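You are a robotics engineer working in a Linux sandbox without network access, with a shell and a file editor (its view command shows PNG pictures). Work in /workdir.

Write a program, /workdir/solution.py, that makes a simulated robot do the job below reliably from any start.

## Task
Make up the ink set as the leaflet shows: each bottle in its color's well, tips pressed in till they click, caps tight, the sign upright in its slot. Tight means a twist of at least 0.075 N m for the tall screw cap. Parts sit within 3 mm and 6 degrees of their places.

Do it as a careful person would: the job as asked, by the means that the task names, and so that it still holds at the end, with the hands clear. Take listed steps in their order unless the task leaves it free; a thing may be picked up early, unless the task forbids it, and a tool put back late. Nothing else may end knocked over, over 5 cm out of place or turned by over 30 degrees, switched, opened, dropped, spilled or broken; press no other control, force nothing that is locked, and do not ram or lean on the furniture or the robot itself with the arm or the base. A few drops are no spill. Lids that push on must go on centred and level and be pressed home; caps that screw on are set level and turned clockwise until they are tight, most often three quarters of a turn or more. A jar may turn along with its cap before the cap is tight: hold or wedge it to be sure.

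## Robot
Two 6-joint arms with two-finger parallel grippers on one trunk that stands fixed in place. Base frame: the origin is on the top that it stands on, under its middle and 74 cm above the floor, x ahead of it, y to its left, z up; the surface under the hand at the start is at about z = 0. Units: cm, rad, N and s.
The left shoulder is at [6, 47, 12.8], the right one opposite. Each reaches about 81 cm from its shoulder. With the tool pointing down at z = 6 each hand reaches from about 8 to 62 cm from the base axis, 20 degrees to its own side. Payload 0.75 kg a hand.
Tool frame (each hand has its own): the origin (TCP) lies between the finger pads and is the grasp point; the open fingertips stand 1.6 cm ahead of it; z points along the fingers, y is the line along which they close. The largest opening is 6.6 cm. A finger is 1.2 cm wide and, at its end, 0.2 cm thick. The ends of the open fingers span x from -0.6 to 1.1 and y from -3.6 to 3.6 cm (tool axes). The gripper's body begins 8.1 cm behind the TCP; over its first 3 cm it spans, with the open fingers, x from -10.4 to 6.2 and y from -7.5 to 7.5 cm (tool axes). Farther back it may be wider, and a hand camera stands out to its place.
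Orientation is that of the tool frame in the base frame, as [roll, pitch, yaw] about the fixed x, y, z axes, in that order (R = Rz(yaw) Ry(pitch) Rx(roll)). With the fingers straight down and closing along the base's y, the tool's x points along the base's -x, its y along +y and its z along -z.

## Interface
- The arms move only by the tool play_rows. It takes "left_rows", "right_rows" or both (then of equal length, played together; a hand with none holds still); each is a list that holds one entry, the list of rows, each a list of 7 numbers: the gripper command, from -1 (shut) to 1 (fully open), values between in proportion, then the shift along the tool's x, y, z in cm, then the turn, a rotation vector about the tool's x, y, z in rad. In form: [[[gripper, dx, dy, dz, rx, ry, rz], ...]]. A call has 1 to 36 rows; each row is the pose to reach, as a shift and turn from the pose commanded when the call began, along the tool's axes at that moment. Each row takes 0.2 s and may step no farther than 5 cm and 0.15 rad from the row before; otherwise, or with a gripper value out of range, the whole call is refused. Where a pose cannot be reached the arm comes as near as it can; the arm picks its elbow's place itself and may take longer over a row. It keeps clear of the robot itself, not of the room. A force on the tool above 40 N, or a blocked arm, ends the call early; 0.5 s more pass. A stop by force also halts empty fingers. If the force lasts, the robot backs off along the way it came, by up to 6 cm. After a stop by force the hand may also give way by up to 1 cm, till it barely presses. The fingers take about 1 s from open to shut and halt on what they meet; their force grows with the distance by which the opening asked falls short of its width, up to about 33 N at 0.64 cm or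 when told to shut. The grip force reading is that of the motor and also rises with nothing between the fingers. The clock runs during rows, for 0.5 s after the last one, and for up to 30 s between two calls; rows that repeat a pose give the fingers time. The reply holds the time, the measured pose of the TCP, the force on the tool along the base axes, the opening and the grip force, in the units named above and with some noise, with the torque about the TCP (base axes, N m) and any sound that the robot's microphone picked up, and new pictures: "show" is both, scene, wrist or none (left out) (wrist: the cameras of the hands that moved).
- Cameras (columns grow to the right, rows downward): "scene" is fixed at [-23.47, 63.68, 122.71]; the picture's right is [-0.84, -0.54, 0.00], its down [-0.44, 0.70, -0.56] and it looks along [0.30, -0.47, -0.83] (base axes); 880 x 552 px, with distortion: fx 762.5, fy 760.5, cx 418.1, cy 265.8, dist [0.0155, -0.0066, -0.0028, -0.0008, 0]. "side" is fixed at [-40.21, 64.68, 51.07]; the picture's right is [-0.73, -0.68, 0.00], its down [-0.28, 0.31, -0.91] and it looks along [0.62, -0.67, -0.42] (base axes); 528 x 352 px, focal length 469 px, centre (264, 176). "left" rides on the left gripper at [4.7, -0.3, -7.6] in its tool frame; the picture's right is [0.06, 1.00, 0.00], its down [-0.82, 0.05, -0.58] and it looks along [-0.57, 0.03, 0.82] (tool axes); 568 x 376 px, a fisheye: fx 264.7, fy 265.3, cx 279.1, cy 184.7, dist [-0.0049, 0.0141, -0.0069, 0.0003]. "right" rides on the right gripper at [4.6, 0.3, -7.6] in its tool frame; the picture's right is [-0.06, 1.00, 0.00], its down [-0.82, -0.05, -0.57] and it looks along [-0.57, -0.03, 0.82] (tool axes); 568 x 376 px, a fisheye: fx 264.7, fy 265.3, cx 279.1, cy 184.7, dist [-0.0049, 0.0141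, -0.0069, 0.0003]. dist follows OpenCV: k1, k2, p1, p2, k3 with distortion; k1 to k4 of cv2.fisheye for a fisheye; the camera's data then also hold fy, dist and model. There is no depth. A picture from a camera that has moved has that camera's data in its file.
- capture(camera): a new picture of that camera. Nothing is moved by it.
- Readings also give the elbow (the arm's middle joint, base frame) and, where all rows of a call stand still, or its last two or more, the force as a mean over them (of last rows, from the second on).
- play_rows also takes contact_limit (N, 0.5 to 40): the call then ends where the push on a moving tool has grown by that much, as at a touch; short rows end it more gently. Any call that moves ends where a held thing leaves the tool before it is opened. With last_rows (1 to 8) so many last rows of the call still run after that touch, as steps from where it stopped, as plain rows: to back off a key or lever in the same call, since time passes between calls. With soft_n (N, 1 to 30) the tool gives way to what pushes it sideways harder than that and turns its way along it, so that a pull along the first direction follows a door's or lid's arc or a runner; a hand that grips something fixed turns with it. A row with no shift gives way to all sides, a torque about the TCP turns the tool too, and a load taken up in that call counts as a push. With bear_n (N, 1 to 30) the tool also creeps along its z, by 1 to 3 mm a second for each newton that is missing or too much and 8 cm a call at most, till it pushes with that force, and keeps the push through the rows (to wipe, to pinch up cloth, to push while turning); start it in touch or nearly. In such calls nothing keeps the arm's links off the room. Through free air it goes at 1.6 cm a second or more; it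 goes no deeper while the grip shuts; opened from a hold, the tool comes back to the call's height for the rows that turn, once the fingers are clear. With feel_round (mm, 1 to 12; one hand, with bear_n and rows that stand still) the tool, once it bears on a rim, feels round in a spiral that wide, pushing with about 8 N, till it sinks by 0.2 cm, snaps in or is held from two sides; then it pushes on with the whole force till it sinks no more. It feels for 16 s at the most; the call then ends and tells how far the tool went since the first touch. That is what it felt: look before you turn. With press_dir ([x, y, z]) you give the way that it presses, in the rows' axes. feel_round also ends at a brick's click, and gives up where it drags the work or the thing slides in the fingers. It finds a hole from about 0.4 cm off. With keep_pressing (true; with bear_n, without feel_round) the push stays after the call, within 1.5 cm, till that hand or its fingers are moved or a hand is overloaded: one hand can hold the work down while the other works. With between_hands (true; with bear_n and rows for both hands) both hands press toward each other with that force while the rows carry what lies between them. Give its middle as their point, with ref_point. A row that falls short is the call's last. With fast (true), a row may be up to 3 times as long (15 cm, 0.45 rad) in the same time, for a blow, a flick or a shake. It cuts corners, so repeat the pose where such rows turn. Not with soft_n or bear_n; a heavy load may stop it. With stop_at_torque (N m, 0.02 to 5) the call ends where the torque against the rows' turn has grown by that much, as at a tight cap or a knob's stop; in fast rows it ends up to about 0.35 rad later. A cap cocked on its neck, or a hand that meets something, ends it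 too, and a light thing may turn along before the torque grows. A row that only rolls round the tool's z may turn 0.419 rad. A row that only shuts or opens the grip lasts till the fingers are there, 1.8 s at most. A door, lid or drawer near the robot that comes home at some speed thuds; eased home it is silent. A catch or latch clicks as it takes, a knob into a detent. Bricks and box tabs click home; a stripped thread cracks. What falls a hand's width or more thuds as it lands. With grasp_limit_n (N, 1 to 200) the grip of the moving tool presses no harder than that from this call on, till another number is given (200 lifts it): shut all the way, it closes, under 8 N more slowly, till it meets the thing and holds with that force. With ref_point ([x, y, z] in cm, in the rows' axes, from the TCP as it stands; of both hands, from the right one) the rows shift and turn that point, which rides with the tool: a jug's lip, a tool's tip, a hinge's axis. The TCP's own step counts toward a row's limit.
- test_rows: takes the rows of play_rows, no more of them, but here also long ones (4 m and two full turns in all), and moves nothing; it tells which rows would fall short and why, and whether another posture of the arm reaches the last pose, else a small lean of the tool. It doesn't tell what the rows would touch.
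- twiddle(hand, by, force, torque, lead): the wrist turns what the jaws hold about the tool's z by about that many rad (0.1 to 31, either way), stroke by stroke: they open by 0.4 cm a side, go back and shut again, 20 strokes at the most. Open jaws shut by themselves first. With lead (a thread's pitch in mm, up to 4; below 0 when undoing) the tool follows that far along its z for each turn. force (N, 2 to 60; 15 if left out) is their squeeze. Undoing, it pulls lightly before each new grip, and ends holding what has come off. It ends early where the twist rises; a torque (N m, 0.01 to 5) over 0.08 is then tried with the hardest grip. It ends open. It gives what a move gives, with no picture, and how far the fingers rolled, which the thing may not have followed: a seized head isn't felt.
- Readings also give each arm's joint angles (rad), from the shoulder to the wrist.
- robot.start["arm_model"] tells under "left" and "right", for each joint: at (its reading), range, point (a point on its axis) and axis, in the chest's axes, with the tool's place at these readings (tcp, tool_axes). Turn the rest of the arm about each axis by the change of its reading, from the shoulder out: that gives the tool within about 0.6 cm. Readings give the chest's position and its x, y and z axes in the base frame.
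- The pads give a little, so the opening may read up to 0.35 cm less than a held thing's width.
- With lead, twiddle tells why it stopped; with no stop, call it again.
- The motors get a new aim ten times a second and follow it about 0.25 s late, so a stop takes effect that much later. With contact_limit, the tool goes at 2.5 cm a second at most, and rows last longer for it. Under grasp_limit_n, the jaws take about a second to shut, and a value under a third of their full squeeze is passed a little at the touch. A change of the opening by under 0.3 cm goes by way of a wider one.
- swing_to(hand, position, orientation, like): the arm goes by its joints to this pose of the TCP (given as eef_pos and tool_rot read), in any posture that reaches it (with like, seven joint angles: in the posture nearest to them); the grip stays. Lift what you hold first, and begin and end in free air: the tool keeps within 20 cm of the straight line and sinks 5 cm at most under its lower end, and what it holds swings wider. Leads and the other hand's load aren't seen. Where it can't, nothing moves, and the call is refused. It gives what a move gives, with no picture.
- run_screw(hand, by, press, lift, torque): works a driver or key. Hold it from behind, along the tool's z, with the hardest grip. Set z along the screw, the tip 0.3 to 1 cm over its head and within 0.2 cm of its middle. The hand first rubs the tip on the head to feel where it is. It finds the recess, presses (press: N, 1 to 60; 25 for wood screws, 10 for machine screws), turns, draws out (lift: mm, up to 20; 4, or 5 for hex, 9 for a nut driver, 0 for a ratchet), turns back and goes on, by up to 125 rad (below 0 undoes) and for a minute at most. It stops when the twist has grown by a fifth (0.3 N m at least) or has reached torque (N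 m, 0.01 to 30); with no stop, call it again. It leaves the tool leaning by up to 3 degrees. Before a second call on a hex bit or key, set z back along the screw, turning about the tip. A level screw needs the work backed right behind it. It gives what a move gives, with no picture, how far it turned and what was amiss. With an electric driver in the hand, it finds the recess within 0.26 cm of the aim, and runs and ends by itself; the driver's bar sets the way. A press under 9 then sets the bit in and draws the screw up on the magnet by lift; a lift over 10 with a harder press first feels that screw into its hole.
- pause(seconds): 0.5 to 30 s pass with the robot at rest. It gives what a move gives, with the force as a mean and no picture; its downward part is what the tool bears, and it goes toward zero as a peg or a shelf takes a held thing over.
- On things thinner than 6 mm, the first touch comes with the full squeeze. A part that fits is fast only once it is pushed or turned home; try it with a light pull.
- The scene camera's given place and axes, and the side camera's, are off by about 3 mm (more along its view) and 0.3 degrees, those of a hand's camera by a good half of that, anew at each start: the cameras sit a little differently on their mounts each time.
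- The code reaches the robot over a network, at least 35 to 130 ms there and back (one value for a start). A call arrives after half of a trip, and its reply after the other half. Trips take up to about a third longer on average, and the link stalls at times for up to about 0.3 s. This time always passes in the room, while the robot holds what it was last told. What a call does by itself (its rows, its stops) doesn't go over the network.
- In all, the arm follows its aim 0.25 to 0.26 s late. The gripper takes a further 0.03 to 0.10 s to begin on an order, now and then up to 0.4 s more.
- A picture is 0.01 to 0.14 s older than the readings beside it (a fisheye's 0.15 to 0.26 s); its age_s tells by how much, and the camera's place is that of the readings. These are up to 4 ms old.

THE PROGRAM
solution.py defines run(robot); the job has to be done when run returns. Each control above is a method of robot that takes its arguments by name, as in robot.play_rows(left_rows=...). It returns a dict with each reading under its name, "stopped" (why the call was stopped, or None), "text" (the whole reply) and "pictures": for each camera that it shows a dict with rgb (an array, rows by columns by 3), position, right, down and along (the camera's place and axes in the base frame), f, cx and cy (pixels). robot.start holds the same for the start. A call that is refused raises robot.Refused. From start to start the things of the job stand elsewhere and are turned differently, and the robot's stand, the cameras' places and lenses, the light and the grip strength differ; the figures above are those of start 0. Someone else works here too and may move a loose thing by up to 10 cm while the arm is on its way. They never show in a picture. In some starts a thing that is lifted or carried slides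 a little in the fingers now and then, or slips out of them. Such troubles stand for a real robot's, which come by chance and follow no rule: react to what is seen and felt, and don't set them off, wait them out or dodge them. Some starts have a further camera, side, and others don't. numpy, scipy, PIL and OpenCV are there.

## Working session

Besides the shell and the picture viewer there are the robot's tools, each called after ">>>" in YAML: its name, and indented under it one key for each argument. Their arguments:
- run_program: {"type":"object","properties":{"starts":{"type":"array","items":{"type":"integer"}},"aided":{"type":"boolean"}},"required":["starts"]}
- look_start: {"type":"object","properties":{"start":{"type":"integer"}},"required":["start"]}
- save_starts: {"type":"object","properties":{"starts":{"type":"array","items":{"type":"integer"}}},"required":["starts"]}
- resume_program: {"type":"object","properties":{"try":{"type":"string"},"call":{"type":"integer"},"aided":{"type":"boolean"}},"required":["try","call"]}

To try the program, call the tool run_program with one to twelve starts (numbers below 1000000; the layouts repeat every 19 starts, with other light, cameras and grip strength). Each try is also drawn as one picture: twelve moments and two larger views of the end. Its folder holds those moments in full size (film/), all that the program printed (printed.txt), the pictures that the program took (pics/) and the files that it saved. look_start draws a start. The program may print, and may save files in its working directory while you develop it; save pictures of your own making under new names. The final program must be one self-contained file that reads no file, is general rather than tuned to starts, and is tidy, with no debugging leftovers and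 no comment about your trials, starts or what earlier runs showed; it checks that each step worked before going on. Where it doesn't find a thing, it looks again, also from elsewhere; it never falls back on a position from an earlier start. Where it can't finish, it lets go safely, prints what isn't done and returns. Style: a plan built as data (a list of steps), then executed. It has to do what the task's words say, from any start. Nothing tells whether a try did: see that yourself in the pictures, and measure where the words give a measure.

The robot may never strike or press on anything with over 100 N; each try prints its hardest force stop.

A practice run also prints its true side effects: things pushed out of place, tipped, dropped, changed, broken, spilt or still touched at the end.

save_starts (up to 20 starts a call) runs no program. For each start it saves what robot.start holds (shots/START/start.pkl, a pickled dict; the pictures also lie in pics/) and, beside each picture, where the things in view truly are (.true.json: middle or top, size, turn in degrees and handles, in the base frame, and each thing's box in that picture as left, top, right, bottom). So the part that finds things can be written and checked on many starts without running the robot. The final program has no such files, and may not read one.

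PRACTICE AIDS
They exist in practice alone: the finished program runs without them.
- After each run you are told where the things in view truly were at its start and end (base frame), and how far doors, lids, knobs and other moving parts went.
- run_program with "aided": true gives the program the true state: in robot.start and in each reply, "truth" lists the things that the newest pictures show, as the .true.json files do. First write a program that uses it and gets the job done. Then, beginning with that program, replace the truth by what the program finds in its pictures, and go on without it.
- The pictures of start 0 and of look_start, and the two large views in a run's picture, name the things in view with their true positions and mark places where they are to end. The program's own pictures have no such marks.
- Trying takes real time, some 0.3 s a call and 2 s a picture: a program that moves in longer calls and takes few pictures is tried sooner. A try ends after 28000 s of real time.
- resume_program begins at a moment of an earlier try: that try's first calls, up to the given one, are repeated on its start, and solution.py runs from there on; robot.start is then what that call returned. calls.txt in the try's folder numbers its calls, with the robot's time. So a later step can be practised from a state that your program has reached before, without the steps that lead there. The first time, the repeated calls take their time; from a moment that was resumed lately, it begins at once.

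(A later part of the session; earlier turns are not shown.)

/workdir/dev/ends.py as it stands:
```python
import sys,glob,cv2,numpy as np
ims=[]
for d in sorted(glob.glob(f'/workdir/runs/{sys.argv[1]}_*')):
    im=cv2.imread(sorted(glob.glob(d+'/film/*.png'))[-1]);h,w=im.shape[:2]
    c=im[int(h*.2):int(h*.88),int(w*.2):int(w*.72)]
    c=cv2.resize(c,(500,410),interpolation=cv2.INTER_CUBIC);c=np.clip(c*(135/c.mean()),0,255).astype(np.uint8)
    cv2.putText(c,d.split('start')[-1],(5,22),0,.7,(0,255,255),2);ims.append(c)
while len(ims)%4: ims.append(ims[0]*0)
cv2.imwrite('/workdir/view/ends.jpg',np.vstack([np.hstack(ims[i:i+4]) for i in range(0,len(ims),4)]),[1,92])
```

>>> run_program:
  starts: [772635,400575,949982,33472,101342,855055,462386,527721,589317,420572]

```text
start 772635: the program ran to its end; ended at 1611 s after 936 calls; force stops 0; side effects: none; picture: runs/062_start772635/film.png
truly, at the start (base frame, cm): square red bottle middle [6.7, 27.1, 1.4], turned -142.0 degrees; square orange bottle middle [32.2, 17.0, 4.3], turned 25.0 degrees; square yellow bottle middle [14.8, 12.3, 4.3], turned 62.0 degrees; square green bottle middle [41.6, 13.0, 4.3], turned -118.0 degrees; square blue bottle middle [32.1, 34.8, 3.1], turned 109.0 degrees; square purple bottle middle [18.7, 5.6, 4.3], turned -162.0 degrees; rainbow sign middle [43.7, 0.0, 7.5], turned -90.0 degrees; dropper tip middle [52.5, -30.7, 0.7], turned -84.0 degrees; tall screw cap middle [27.8, -35.2, 1.2], turned 179.0 degrees; dropper tip middle [38.4, -26.9, 2.8], turned 88.0 degrees; tall screw cap middle [15.2, 0.4, 3.3], turned 111.0 degrees; dropper tip middle [16.3, -13.9, 2.8], turned -81.0 degrees; tall screw cap middle [17.8, -35.1, 1.2], turned 11.0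 degrees; dropper tip middle [13.7, 7.8, 2.8], turned 30.0 degrees; tall screw cap middle [43.8, -14.2, 3.3], turned -12.0 degrees; dropper tip middle [41.9, -34.3, 1.6], turned -55.0 degrees
truly, at the end (base frame, cm): square red bottle middle [25.8, 7.1, 6.3], turned 179.0 degrees; square orange bottle middle [25.9, 0.1, 6.3], turned -1.0 degrees; square yellow bottle middle [25.9, -6.9, 6.3], turned 89.0 degrees; square green bottle middle [32.6, 7.2, 6.3], turned 179.0 degrees; square blue bottle middle [32.7, 0.2, 6.3], turned 179.0 degrees; square purple bottle middle [32.7, -6.8, 6.3], turned -91.0 degrees; rainbow sign middle [36.8, 0.2, 9.5], turned -89.0 degrees; dropper tip middle [32.7, -6.7, 10.4], turned -46.0 degrees; tall screw cap middle [25.9, -6.9, 10.3], turned 72.0 degrees; tall screw cap middle [32.6, 7.2, 10.3], turned 133.0 degrees; dropper tip middle [32.7, 0.2, 10.3], turned -152.0 degrees; tall screw cap middle [32.7, -6.8, 10.3], turned -144.0 degrees; dropper tip middle [32.6, 7.2, 10.3], turned 50.0 degrees; tall screw cap middle [25.8, 7.1, 10.3], turned 9.0 degrees; dropper tip middle [25.9, -6.9, 10.3], turned -34.0 degrees; tall screw cap middle [32.7, 0.2, 10.3], turned -12.0 degrees

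start 400575: the program ran to its end; ended at 1526 s after 832 calls; force stops 0; side effects: none; picture: runs/062_start400575/film.png
truly, at the start (base frame, cm): square red bottle middle [38.1, 29.2, 4.3], turned 149.0 degrees; square orange bottle middle [18.5, 27.7, 4.3], turned -153.0 degrees; square yellow bottle middle [35.7, 24.5, 4.3], turned 4.0 degrees; square green bottle middle [8.6, 16.6, 4.3], turned 129.0 degrees; square blue bottle middle [23.6, -8.4, 4.3], turned -91.0 degrees; square purple bottle middle [27.7, 41.5, 1.4], turned -176.0 degrees; rainbow sign middle [38.7, 5.0, 7.5], turned -90.0 degrees; dropper tip middle [12.7, -5.3, 2.8], turned -119.0 degrees; tall screw cap middle [23.7, 21.5, 3.3], turned -9.0 degrees; dropper tip middle [10.4, -13.2, 2.8], turned 37.0 degrees; tall screw cap middle [11.9, -19.3, 3.3], turned 10.0 degrees; dropper tip middle [6.7, -23.1, 1.6], turned -144.0 degrees; tall screw cap middle [38.0, -16.6, 3.3], turned 61.0 degrees; dropper tip middle [36.9, -7.7, 2.8], turned -55.0 degrees; tall screw cap middle [40.4, -26.4, 3.3], turned 6.0 degrees; dropper tip middle [6.3, -11.8, 1.6], turned -23.0 degrees
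truly, at the end (base frame, cm): square red bottle middle [20.9, 12.2, 6.3], turned -2.0 degrees; square orange bottle middle [20.8, 5.2, 6.3], turned 178.0 degrees; square yellow bottle middle [20.7, -1.8, 6.3], turned -92.0 degrees; square green bottle middle [27.7, 12.1, 6.3], turned 88.0 degrees; square blue bottle middle [27.6, 5.1, 6.3], turned -92.0 degrees; square purple bottle middle [27.5, -1.9, 6.3], turned 88.0 degrees; rainbow sign middle [31.8, 5.1, 9.5], turned -91.0 degrees; dropper tip middle [27.7, 12.1, 10.3], turned -51.0 degrees; tall screw cap middle [27.7, 12.1, 10.3], turned -80.0 degrees; dropper tip middle [20.8, 5.2, 10.3], turned 36.0 degrees; tall screw cap middle [27.6, 5.1, 10.3], turned 8.0 degrees; dropper tip middle [27.5, -1.9, 10.3], turned -79.0 degrees; tall screw cap middle [20.9, 12.2, 10.3], turned 126.0 degrees; dropper tip middle [20.9, 12.2, 10.3], turned -79.0 degrees; tall screw cap middle [27.5, -1.9, 10.3], turned 27.0 degrees; tall screw cap middle [20.8, 5.2, 10.3], turned 35.0 degrees

start 949982: the program ran to its end; ended at 1471 s after 825 calls; force stops 0; side effects: none; picture: runs/062_start949982/film.png
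truly, at the start (base frame, cm): square red bottle middle [33.2, 15.9, 4.3], turned 170.0 degrees; square orange bottle middle [44.4, 9.5, 4.3], turned -19.0 degrees; square yellow bottle middle [21.4, 9.0, 4.3], turned -119.0 degrees; square green bottle middle [32.8, 29.3, 3.1], turned -123.0 degrees; square blue bottle middle [46.0, 30.8, 1.4], turned 174.0 degrees; square purple bottle middle [12.0, 17.2, 1.4], turned 73.0 degrees; rainbow sign middle [48.7, -5.0, 7.5], turned -90.0 degrees; dropper tip middle [27.3, -33.4, 2.8], turned 166.0 degrees; tall screw cap middle [22.1, -7.0, 3.3], turned 83.0 degrees; dropper tip middle [51.1, -24.9, 2.8], turned -91.0 degrees; tall screw cap middle [13.6, -26.1, 2.1], turned -79.0 degrees; dropper tip middle [32.1, -32.2, 2.8], turned 150.0 degrees; tall screw cap middle [50.1, -29.7, 3.3], turned -47.0 degrees; dropper tip middle [20.4, -19.8, 2.8], turned 160.0 degrees; tall screw cap middle [31.8, -21.5, 3.3], turned 10.0 degrees; dropper tip middle [45.6, -41.3, 0.7], turned -180.0 degrees
truly, at the end (base frame, cm): square red bottle middle [31.3, 1.9, 6.3], turned 87.0 degrees; square orange bottle middle [31.2, -5.1, 6.3], turned -92.0 degrees; square yellow bottle middle [31.1, -12.1, 6.3], turned -92.0 degrees; square green bottle middle [38.0, 1.9, 6.3], turned 179.0 degrees; square blue bottle middle [38.0, -5.2, 6.3], turned -92.0 degrees; square purple bottle middle [37.9, -12.2, 6.3], turned 87.0 degrees; rainbow sign middle [42.1, -5.2, 9.5], turned -91.0 degrees; tall screw cap middle [38.0, 1.9, 10.3], turned 81.0 degrees; dropper tip middle [38.0, -5.2, 10.3], turned -115.0 degrees; tall screw cap middle [38.0, -5.2, 10.3], turned -79.0 degrees; tall screw cap middle [37.9, -12.2, 10.3], turned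 -74.0 degrees; dropper tip middle [31.3, 1.9, 10.3], turned 90.0 degrees; tall screw cap middle [31.3, 1.9, 10.3], turned 52.0 degrees; tall screw cap middle [31.1, -12.1, 10.3], turned 110.0 degrees; dropper tip middle [38.0, 1.9, 10.3], turned -5.0 degrees; tall screw cap middle [31.2, -5.1, 10.3], turned -78.0 degrees

start 33472: the program ran to its end; ended at 1550 s after 846 calls; force stops 0; side effects: none; picture: runs/062_start33472/film.png
truly, at the start (base frame, cm): square red bottle middle [30.9, 38.6, 3.1], turned 164.0 degrees; square orange bottle middle [38.8, 19.0, 4.3], turned -93.0 degrees; square yellow bottle middle [31.5, 29.9, 4.3], turned -139.0 degrees; square green bottle middle [10.4, 25.0, 4.3], turned -113.0 degrees; square blue bottle middle [4.4, 29.9, 1.4], turned -175.0 degrees; square purple bottle middle [19.0, 22.3, 4.3], turned 134.0 degrees; rainbow sign middle [38.7, 5.0, 7.5], turned -90.0 degrees; dropper tip middle [10.3, 17.2, 2.8], turned 155.0 degrees; tall screw cap middle [16.3, -11.5, 3.3], turned -19.0 degrees; dropper tip middle [40.2, -22.5, 2.8], turned -102.0 degrees; tall screw cap middle [39.4, 14.4, 3.3], turned -49.0 degrees; dropper tip middle [34.5, -17.8, 2.8], turned -77.0 degrees; tall screw cap middle [4.5, -17.7, 1.2], turned -90.0 degrees; dropper tip middle [8.4, 10.9, 2.8], turned 21.0 degrees; tall screw cap middle [36.0, -32.2, 2.1], turned -102.0 degrees; dropper tip middle [35.7, -13.4, 2.8], turned 64.0 degrees
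truly, at the end (base frame, cm): square red bottle middle [21.0, 12.0, 6.3], turned 88.0 degrees; square orange bottle middle [21.0, 5.0, 6.3], turned 88.0 degrees; square yellow bottle middle [21.0, -2.0, 6.3], turned 178.0 degrees; square green bottle middle [27.8, 12.0, 6.3], turned -92.0 degrees; square blue bottle middle [27.8, 5.0, 6.3], turned 179.0 degrees; square purple bottle middle [27.8, -2.0, 6.3], turned 89.0 degrees; rainbow sign middle [32.0, 5.0, 9.5], turned -90.0 degrees; dropper tip middle [27.8, 12.0, 10.3], turned 176.0 degrees; tall screw cap middle [27.8, 5.0, 10.3], turned 26.0 degrees; tall screw cap middle [27.8, 12.0, 10.3], turned -73.0 degrees; tall screw cap middle [21.0, 5.0, 10.3], turned 171.0 degrees; dropper tip middle [21.0, 12.0, 10.3], turned 41.0 degrees; tall screw cap middle [21.0, -2.0, 10.3], turned -59.0 degrees; tall screw cap middle [21.0, 12.0, 10.3], turned 135.0 degrees; tall screw cap middle [27.8, -2.0, 10.3], turned -14.0 degrees
sign in its slot: the sign leans

start 101342: the program ran to its end; ended at 1414 s after 860 calls; force stops 0; side effects: none; picture: runs/062_start101342/film.png
truly, at the start (base frame, cm): square red bottle middle [43.6, 35.6, 3.1], turned 146.0 degrees; square orange bottle middle [34.2, 23.9, 4.3], turned -164.0 degrees; square yellow bottle middle [51.6, 30.1, 4.3], turned -139.0 degrees; square green bottle middle [48.2, 17.1, 4.3], turned 91.0 degrees; square blue bottle middle [48.5, 9.5, 4.3], turned 115.0 degrees; square purple bottle middle [19.8, 14.5, 4.3], turned -146.0 degrees; rainbow sign middle [48.7, 0.0, 7.5], turned -90.0 degrees; dropper tip middle [31.2, -28.6, 2.8], turned -114.0 degrees; tall screw cap middle [49.4, -19.1, 3.3], turned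 -155.0 degrees; dropper tip middle [44.8, -36.0, 1.6], turned 176.0 degrees; tall screw cap middle [34.2, -15.8, 3.3], turned 61.0 degrees; dropper tip middle [24.1, 1.2, 2.8], turned -143.0 degrees; tall screw cap middle [13.7, -25.3, 2.1], turned -129.0 degrees; dropper tip middle [36.0, -36.6, 1.6], turned 57.0 degrees; tall screw cap middle [18.7, -36.0, 2.1], turned 142.0 degrees; dropper tip middle [24.0, 9.4, 2.8], turned 164.0 degrees
truly, at the end (base frame, cm): square red bottle middle [31.0, 7.2, 6.3], turned 88.0 degrees; square orange bottle middle [30.9, 0.2, 6.3], turned 178.0 degrees; square yellow bottle middle [31.0, -6.8, 6.3], turned 178.0 degrees; square green bottle middle [37.8, 7.2, 6.3], turned -2.0 degrees; square blue bottle middle [37.7, 0.2, 6.3], turned 91.0 degrees; square purple bottle middle [37.7, -6.8, 6.3], turned -92.0 degrees; rainbow sign middle [41.9, 0.2, 9.5], turned -90.0 degrees; tall screw cap middle [37.7, 0.2, 10.3], turned -133.0 degrees; tall screw cap middle [37.8, 7.2, 10.3], turned 37.0 degrees; tall screw cap middle [30.9, 0.2, 10.3], turned -176.0 degrees; tall screw cap middle [37.7, -6.8, 10.3], turned 163.0 degrees; tall screw cap middle [31.0, -6.8, 10.3], turned -64.0 degrees; dropper tip middle [37.7, 0.2, 10.3], turned -95.0 degrees; tall screw cap middle [31.0, 7.2, 10.3], turned -28.0 degrees

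start 855055: the program ran to its end; ended at 1452 s after 802 calls; force stops 0; side effects: none; picture: runs/062_start855055/film.png
truly, at the start (base frame, cm): square red bottle middle [38.1, 29.2, 4.3], turned 149.0 degrees; square orange bottle middle [18.5, 27.7, 4.3], turned -153.0 degrees; square yellow bottle middle [35.7, 24.5, 4.3], turned 4.0 degrees; square green bottle middle [8.6, 16.6, 4.3], turned 129.0 degrees; square blue bottle middle [23.6, -8.4, 4.3], turned -91.0 degrees; square purple bottle middle [27.7, 41.5, 1.4], turned -176.0 degrees; rainbow sign middle [38.7, 5.0, 7.5], turned -90.0 degrees; dropper tip middle [12.7, -5.3, 2.8], turned -119.0 degrees; tall screw cap middle [23.7, 21.5, 3.3], turned -9.0 degrees; dropper tip middle [10.4, -13.2, 2.8], turned 37.0 degrees; tall screw cap middle [11.9, -19.3, 3.3], turned 10.0 degrees; dropper tip middle [6.7, -23.1, 1.6], turned -144.0 degrees; tall screw cap middle [38.0, -16.6, 3.3], turned 61.0 degrees; dropper tip middle [36.9, -7.7, 2.8], turned -55.0 degrees; tall screw cap middle [40.4, -26.4, 3.3], turned 6.0 degrees; dropper tip middle [6.3, -11.8, 1.6], turned -23.0 degrees
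truly, at the end (base frame, cm): square red bottle middle [21.0, 12.0, 6.3], turned 178.0 degrees; square orange bottle middle [21.0, 5.0, 6.3], turned 179.0 degrees; square yellow bottle middle [21.0, -2.0, 6.3], turned -91.0 degrees; square green bottle middle [27.8, 12.0, 6.3], turned 88.0 degrees; square blue bottle middle [27.8, 5.0, 6.3], turned -92.0 degrees; square purple bottle middle [27.8, -2.0, 6.3], turned 88.0 degrees; rainbow sign middle [32.0, 5.0, 9.5], turned -90.0 degrees; dropper tip middle [27.8, 12.0, 10.3], turned -52.0 degrees; tall screw cap middle [27.8, 12.0, 10.3], turned -79.0 degrees; dropper tip middle [21.0, 5.0, 10.3], turned 38.0 degrees; tall screw cap middle [27.8, 5.0, 10.3], turned 8.0 degrees; dropper tip middle [27.8, -2.0, 10.3], turned -76.0 degrees; tall screw cap middle [21.0, 12.0, 10.3], turned 127.0 degrees; dropper tip middle [21.0, 12.0, 10.3], turned -79.0 degrees; tall screw cap middle [27.8, -2.0, 10.3], turned 49.0 degrees; dropper tip middle [27.8, 5.0, 10.3], turned 20.0 degrees

start 462386: the program ran to its end; ended at 1778 s after 947 calls; force stops 0; side effects: none; picture: runs/062_start462386/film.png
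truly, at the start (base frame, cm): square red bottle middle [30.8, 22.0, 4.3], turned 106.0 degrees; square orange bottle middle [5.9, 26.2, 3.1], turned -32.0 degrees; square yellow bottle middle [19.4, 39.2, 3.1], turned 119.0 degrees; square green bottle middle [12.9, 31.6, 4.3], turned -64.0 degrees; square blue bottle middle [27.4, 36.1, 4.3], turned 91.0 degrees; square purple bottle middle [31.4, 40.7, 3.1], turned -156.0 degrees; rainbow sign middle [38.7, 5.0, 7.5], turned -90.0 degrees; dropper tip middle [36.4, -7.5, 2.8], turned 88.0 degrees; tall screw cap middle [19.5, -29.8, 1.2], turned -2.0 degrees; dropper tip middle [35.6, -28.2, 1.6], turned -105.0 degrees; tall screw cap middle [45.5, -19.6, 1.2], turned 80.0 degrees; tall screw cap middle [35.1, -14.8, 3.3], turned -41.0 degrees; dropper tip middle [10.2, 5.6, 2.8], turned -17.0 degrees; tall screw cap middle [5.3, -18.8, 2.1], turned -75.0 degrees; dropper tip middle [13.1, -5.2, 2.8], turned -145.0 degrees; tall screw cap middle [14.4, -31.3, 2.1], turned 153.0 degrees
truly, at the end (base frame, cm): square red bottle middle [21.0, 12.0, 6.3], turned 89.0 degrees; square orange bottle middle [21.0, 5.0, 6.3], turned -2.0 degrees; square yellow bottle middle [21.0, -2.0, 6.3], turned -1.0 degrees; square green bottle middle [27.8, 12.0, 6.3], turned -92.0 degrees; square blue bottle middle [27.8, 5.0, 6.3], turned -2.0 degrees; square purple bottle middle [27.8, -2.0, 6.3], turned 89.0 degrees; rainbow sign middle [32.0, 5.0, 9.5], turned -90.0 degrees; tall screw cap middle [27.8, -2.0, 10.3], turned 112.0 degrees; tall screw cap middle [21.0, 5.0, 10.3], turned -90.0 degrees; tall screw cap middle [27.8, 12.0, 10.3], turned -66.0 degrees; tall screw cap middle [27.8, 5.0, 10.3], turned -78.0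 degrees; tall screw cap middle [21.0, -2.0, 10.3], turned -97.0 degrees; tall screw cap middle [21.0, 12.0, 10.3], turned 66.0 degrees
sign in its slot: the sign leans

start 527721: the program ran to its end; ended at 1444 s after 861 calls; force stops 0; side effects: none; picture: runs/062_start527721/film.png
truly, at the start (base frame, cm): square red bottle middle [43.6, 35.6, 3.1], turned 146.0 degrees; square orange bottle middle [34.2, 23.9, 4.3], turned -164.0 degrees; square yellow bottle middle [51.6, 30.1, 4.3], turned -139.0 degrees; square green bottle middle [48.2, 17.1, 4.3], turned 91.0 degrees; square blue bottle middle [48.5, 9.5, 4.3], turned 115.0 degrees; square purple bottle middle [19.8, 14.5, 4.3], turned -146.0 degrees; rainbow sign middle [48.7, 0.0, 7.5], turned -90.0 degrees; dropper tip middle [31.2, -28.6, 2.8], turned -114.0 degrees; tall screw cap middle [49.4, -19.1, 3.3], turned -155.0 degrees; dropper tip middle [44.8, -36.0, 1.6], turned 176.0 degrees; tall screw cap middle [34.2, -15.8, 3.3], turned 61.0 degrees; dropper tip middle [24.1, 1.2, 2.8], turned -143.0 degrees; tall screw cap middle [13.7, -25.3, 2.1], turned -129.0 degrees; dropper tip middle [36.0, -36.6, 1.6], turned 57.0 degrees; tall screw cap middle [18.7, -36.0, 2.1], turned 142.0 degrees; dropper tip middle [24.0, 9.4, 2.8], turned 164.0 degrees
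truly, at the end (base frame, cm): square red bottle middle [31.0, 7.1, 6.3], turned 88.0 degrees; square orange bottle middle [31.0, 0.1, 6.3], turned 179.0 degrees; square yellow bottle middle [30.9, -6.9, 6.3], turned 178.0 degrees; square green bottle middle [37.7, 7.1, 6.3], turned 0.0 degrees; square blue bottle middle [37.7, 0.1, 6.3], turned 88.0 degrees; square purple bottle middle [37.7, -6.9, 6.3], turned -92.0 degrees; rainbow sign middle [42.0, 0.0, 9.5], turned -90.0 degrees; tall screw cap middle [37.7, 0.1, 10.3], turned -135.0 degrees; tall screw cap middle [37.7, 7.1, 10.3], turned 30.0 degrees; tall screw cap middle [31.0, 0.1, 10.3], turned -174.0 degrees; tall screw cap middle [37.7, -6.9, 10.3], turned 163.0 degrees; tall screw cap middle [30.9, -6.9, 10.3], turned -104.0 degrees; dropper tip middle [37.8, 0.1, 10.3], turned -97.0 degrees; tall screw cap middle [31.0, 7.1, 10.3], turned -115.0 degrees

start 589317: the program ran to its end; ended at 1457 s after 780 calls; force stops 0; side effects: none; picture: runs/062_start589317/film.png
truly, at the start (base frame, cm): square red bottle middle [30.9, 38.6, 3.1], turned 164.0 degrees; square orange bottle middle [38.8, 19.0, 4.3], turned -93.0 degrees; square yellow bottle middle [31.5, 29.9, 4.3], turned -139.0 degrees; square green bottle middle [10.4, 25.0, 4.3], turned -113.0 degrees; square blue bottle middle [4.5, 29.9, 1.4], turned -175.0 degrees; square purple bottle middle [19.0, 22.3, 4.3], turned 134.0 degrees; rainbow sign middle [38.7, 5.0, 7.5], turned -90.0 degrees; dropper tip middle [10.3, 17.2, 2.8], turned 155.0 degrees; tall screw cap middle [16.3, -11.5, 3.3], turned -19.0 degrees; dropper tip middle [40.2, -22.5, 2.8], turned -102.0 degrees; tall screw cap middle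 [39.4, 14.4, 3.3], turned -49.0 degrees; dropper tip middle [34.5, -17.8, 2.8], turned -77.0 degrees; tall screw cap middle [4.5, -17.7, 1.2], turned -90.0 degrees; dropper tip middle [8.4, 10.9, 2.8], turned 21.0 degrees; tall screw cap middle [36.0, -32.2, 2.1], turned -102.0 degrees; dropper tip middle [35.7, -13.4, 2.8], turned 63.0 degrees
truly, at the end (base frame, cm): square red bottle middle [20.9, 12.1, 6.3], turned 88.0 degrees; square orange bottle middle [20.9, 5.1, 6.3], turned 89.0 degrees; square yellow bottle middle [20.9, -1.9, 6.3], turned 179.0 degrees; square green bottle middle [27.7, 12.1, 6.3], turned -91.0 degrees; square blue bottle middle [27.7, 5.1, 6.3], turned 178.0 degrees; square purple bottle middle [27.7, -1.9, 6.3], turned 89.0 degrees; rainbow sign middle [31.9, 5.1, 9.5], turned -90.0 degrees; dropper tip middle [27.7, 12.1, 10.3], turned 176.0 degrees; tall screw cap middle [27.7, 5.1, 10.3], turned 26.0 degrees; dropper tip middle [27.7, -1.9, 10.3], turned -58.0 degrees; tall screw cap middle [27.7, 12.1, 10.3], turned -72.0 degrees; dropper tip middle [20.9, 5.1, 10.3], turned -53.0 degrees; tall screw cap middle [20.9, 5.1, 10.3], turned 163.0 degrees; dropper tip middle [20.9, 12.1, 10.3], turned 42.0 degrees; tall screw cap middle [20.9, -1.9, 10.3], turned -58.0 degrees; dropper tip middle [27.7, 5.2, 10.3], turned 85.0 degrees

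start 420572: the program ran to its end; ended at 1557 s after 875 calls; force stops 0; side effects: none; picture: runs/062_start420572/film.png
truly, at the start (base frame, cm): square red bottle middle [9.8, 22.5, 4.3], turned 90.0 degrees; square orange bottle middle [13.7, -7.6, 4.3], turned 5.0 degrees; square yellow bottle middle [29.2, 18.3, 4.3], turned 46.0 degrees; square green bottle middle [11.5, 17.7, 4.3], turned 36.0 degrees; square blue bottle middle [41.6, 26.3, 4.3], turned 158.0 degrees; square purple bottle middle [10.5, 28.5, 4.3], turned 55.0 degrees; rainbow sign middle [38.7, 0.0, 7.5], turned -90.0 degrees; dropper tip middle [42.9, -27.6, 1.6], turned -166.0 degrees; tall screw cap middle [35.1, -36.6, 2.1], turned 161.0 degrees; dropper tip middle [18.7, -36.4, 1.6], turned 14.0 degrees; tall screw cap middle [15.4, -17.5, 3.3], turned -107.0 degrees; dropper tip middle [3.4, -29.1, 0.7], turned 16.0 degrees; tall screw cap middle [21.1, -30.9, 3.3], turned -175.0 degrees; dropper tip middle [9.2, -19.0, 2.8], turned 13.0 degrees; tall screw cap middle [4.3, -20.9, 2.1], turned -96.0 degrees; dropper tip middle [10.9, 5.1, 2.8], turned 10.0 degrees
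truly, at the end (base frame, cm): square red bottle middle [21.0, 7.1, 6.3], turned 88.0 degrees; square orange bottle middle [21.0, 0.1, 6.3], turned 88.0 degrees; square yellow bottle middle [21.0, -6.9, 6.3], turned -2.0 degrees; square green bottle middle [27.8, 7.1, 6.3], turned -2.0 degrees; square blue bottle middle [27.8, 0.1, 6.3], turned 178.0 degrees; square purple bottle middle [27.8, -6.9, 6.3], turned 178.0 degrees; rainbow sign middle [32.0, 0.0, 9.5], turned -90.0 degrees; tall screw cap middle [21.0, -6.9, 10.3], turned -131.0 degrees; tall screw cap middle [21.0, 7.1, 10.3], turned -177.0 degrees; tall screw cap middle [21.0, 0.1, 10.3], turned 160.0 degrees; tall screw cap middle [27.8, 0.1, 10.3], turned -142.0 degrees; tall screw cap middle [27.8, -6.9, 10.3], turned -11.0 degrees; tall screw cap middle [27.8, 7.1, 10.3], turned -104.0 degrees
purple tip clicked in: the fingers do not get round the tip
purple cap tight: the cap is not as it was
```

```bash
cd /workdir; cmp solution.py dev/final_062.py && cmp solution.py runs/062_start420572/solution.py && echo same; grep -H . runs/062_*/printed.txt; python dev/ends.py 062; grep -nE "TRACE|KEEP|open\(|truth|pickle|start [0-9]" solution.py; head -24 solution.py; ls runs/062_start855055/film
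```

```text
same
runs/062_start33472/printed.txt:sign in its slot: the sign leans
runs/062_start420572/printed.txt:purple tip clicked in: the fingers do not get round the tip
runs/062_start420572/printed.txt:purple cap tight: the cap is not as it was
runs/062_start462386/printed.txt:sign in its slot: the sign leans
"""Make up the ink set: bottles into their wells, tips clicked in, caps tightened, sign into its slot.

All poses are 4 x 4 matrices in cm.  The world frame lies on the table under the middle of the six
wells, x toward the leaflet and z up.  A part's frame lies in the middle of its foot, z along its axis.
"""
import contextlib
import functools
import itertools
from collections import namedtuple

import cv2
import numpy as np
from scipy.spatial.transform import Rotation

# ---------------------------------------------------------------------------------------------
# Geometry
# ---------------------------------------------------------------------------------------------

X, Y, Z = np.eye(3)


def unit(v):
    v = np.asarray(v, float)
    return v / np.maximum(np.linalg.norm(v, axis=-1, keepdims=True), 1e-12)
00_0s.png
01_39s.png
02_76s.png
03_182s.png
04_257s.png
05_357s.png
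06_496s.png
07_689s.png
08_948s.png
09_1111s.png
10_1298s.png
11_1452s.png
```

View /workdir/view/ends.jpg

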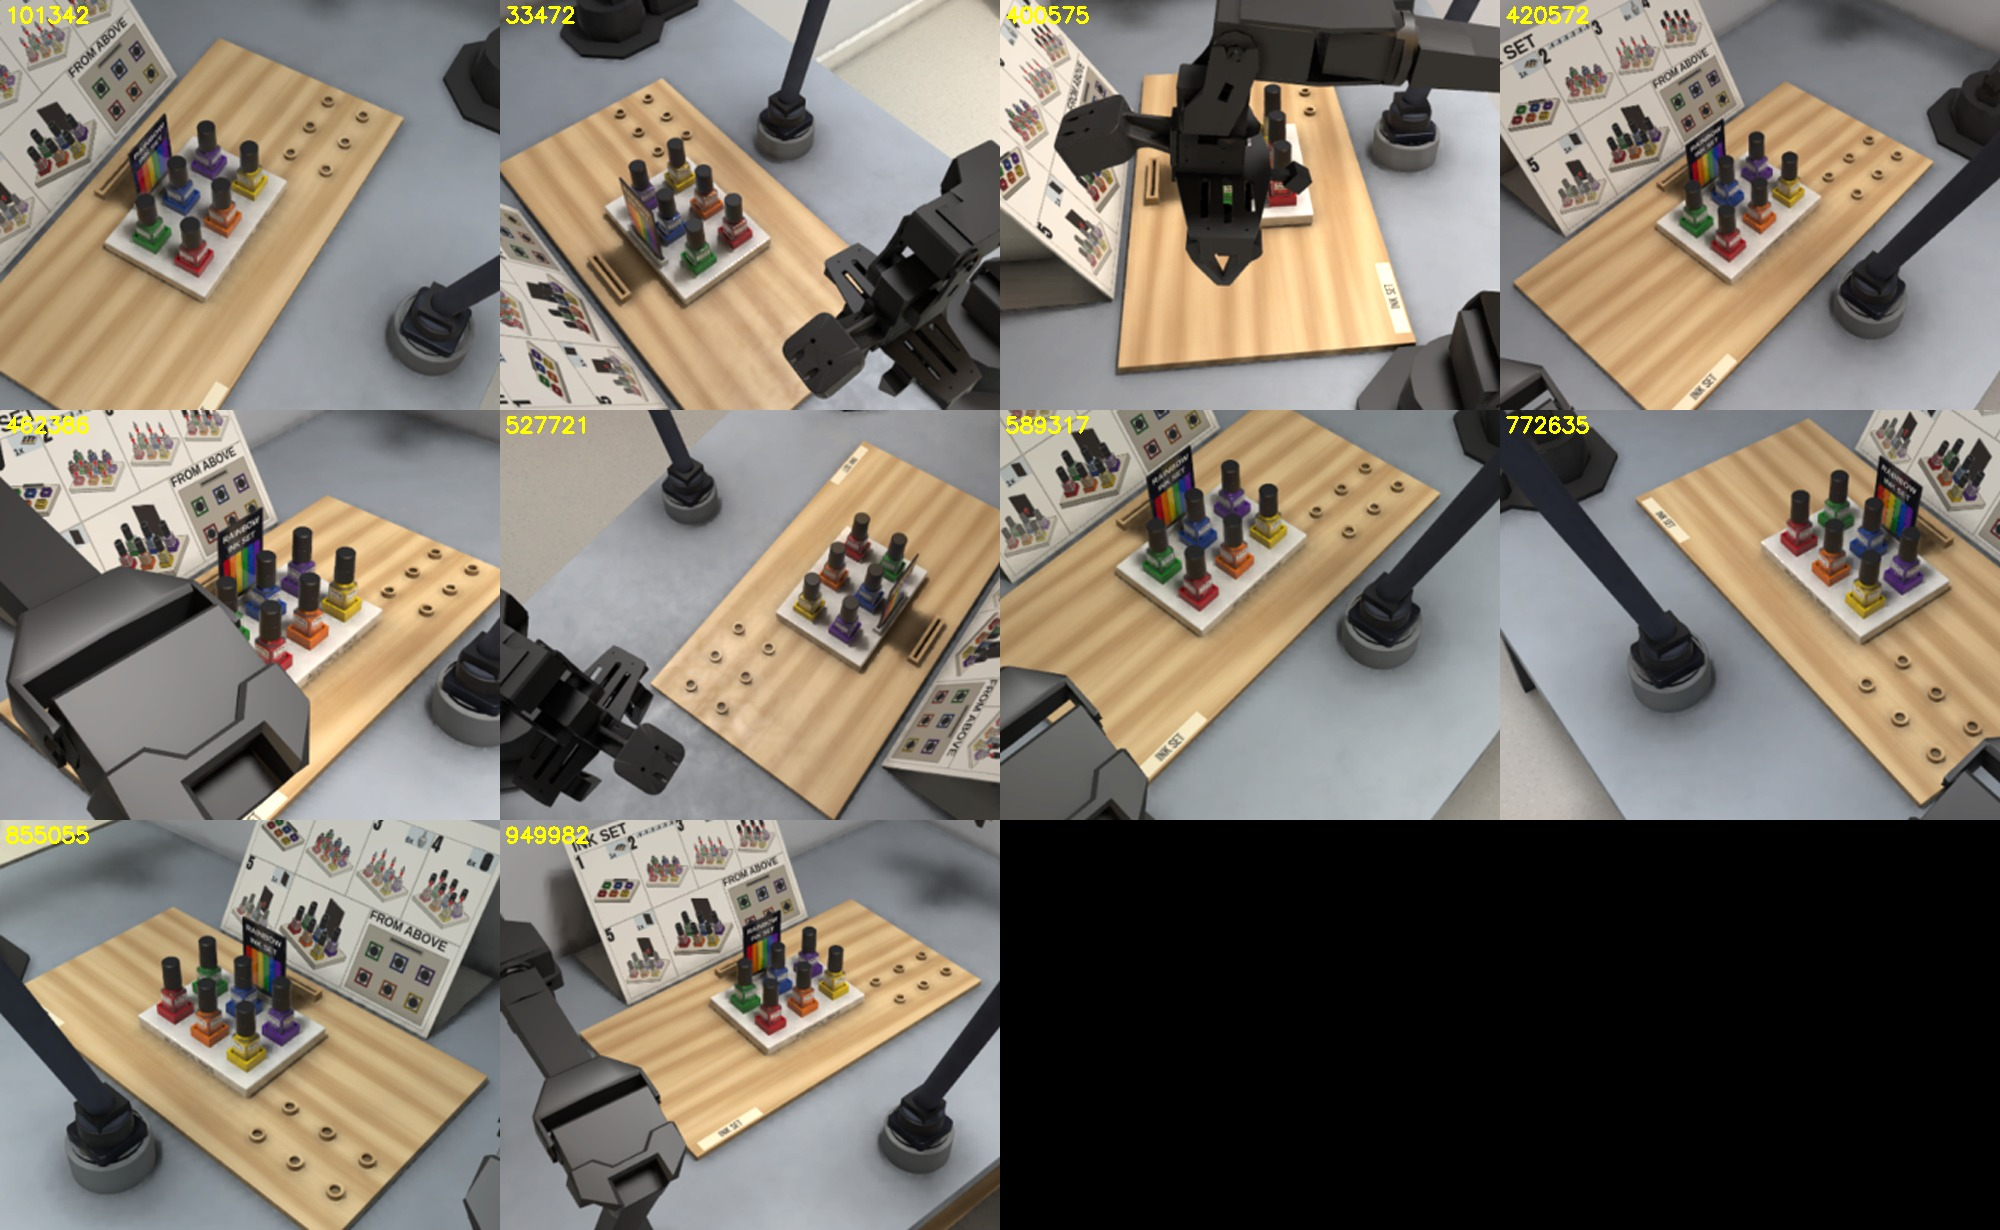

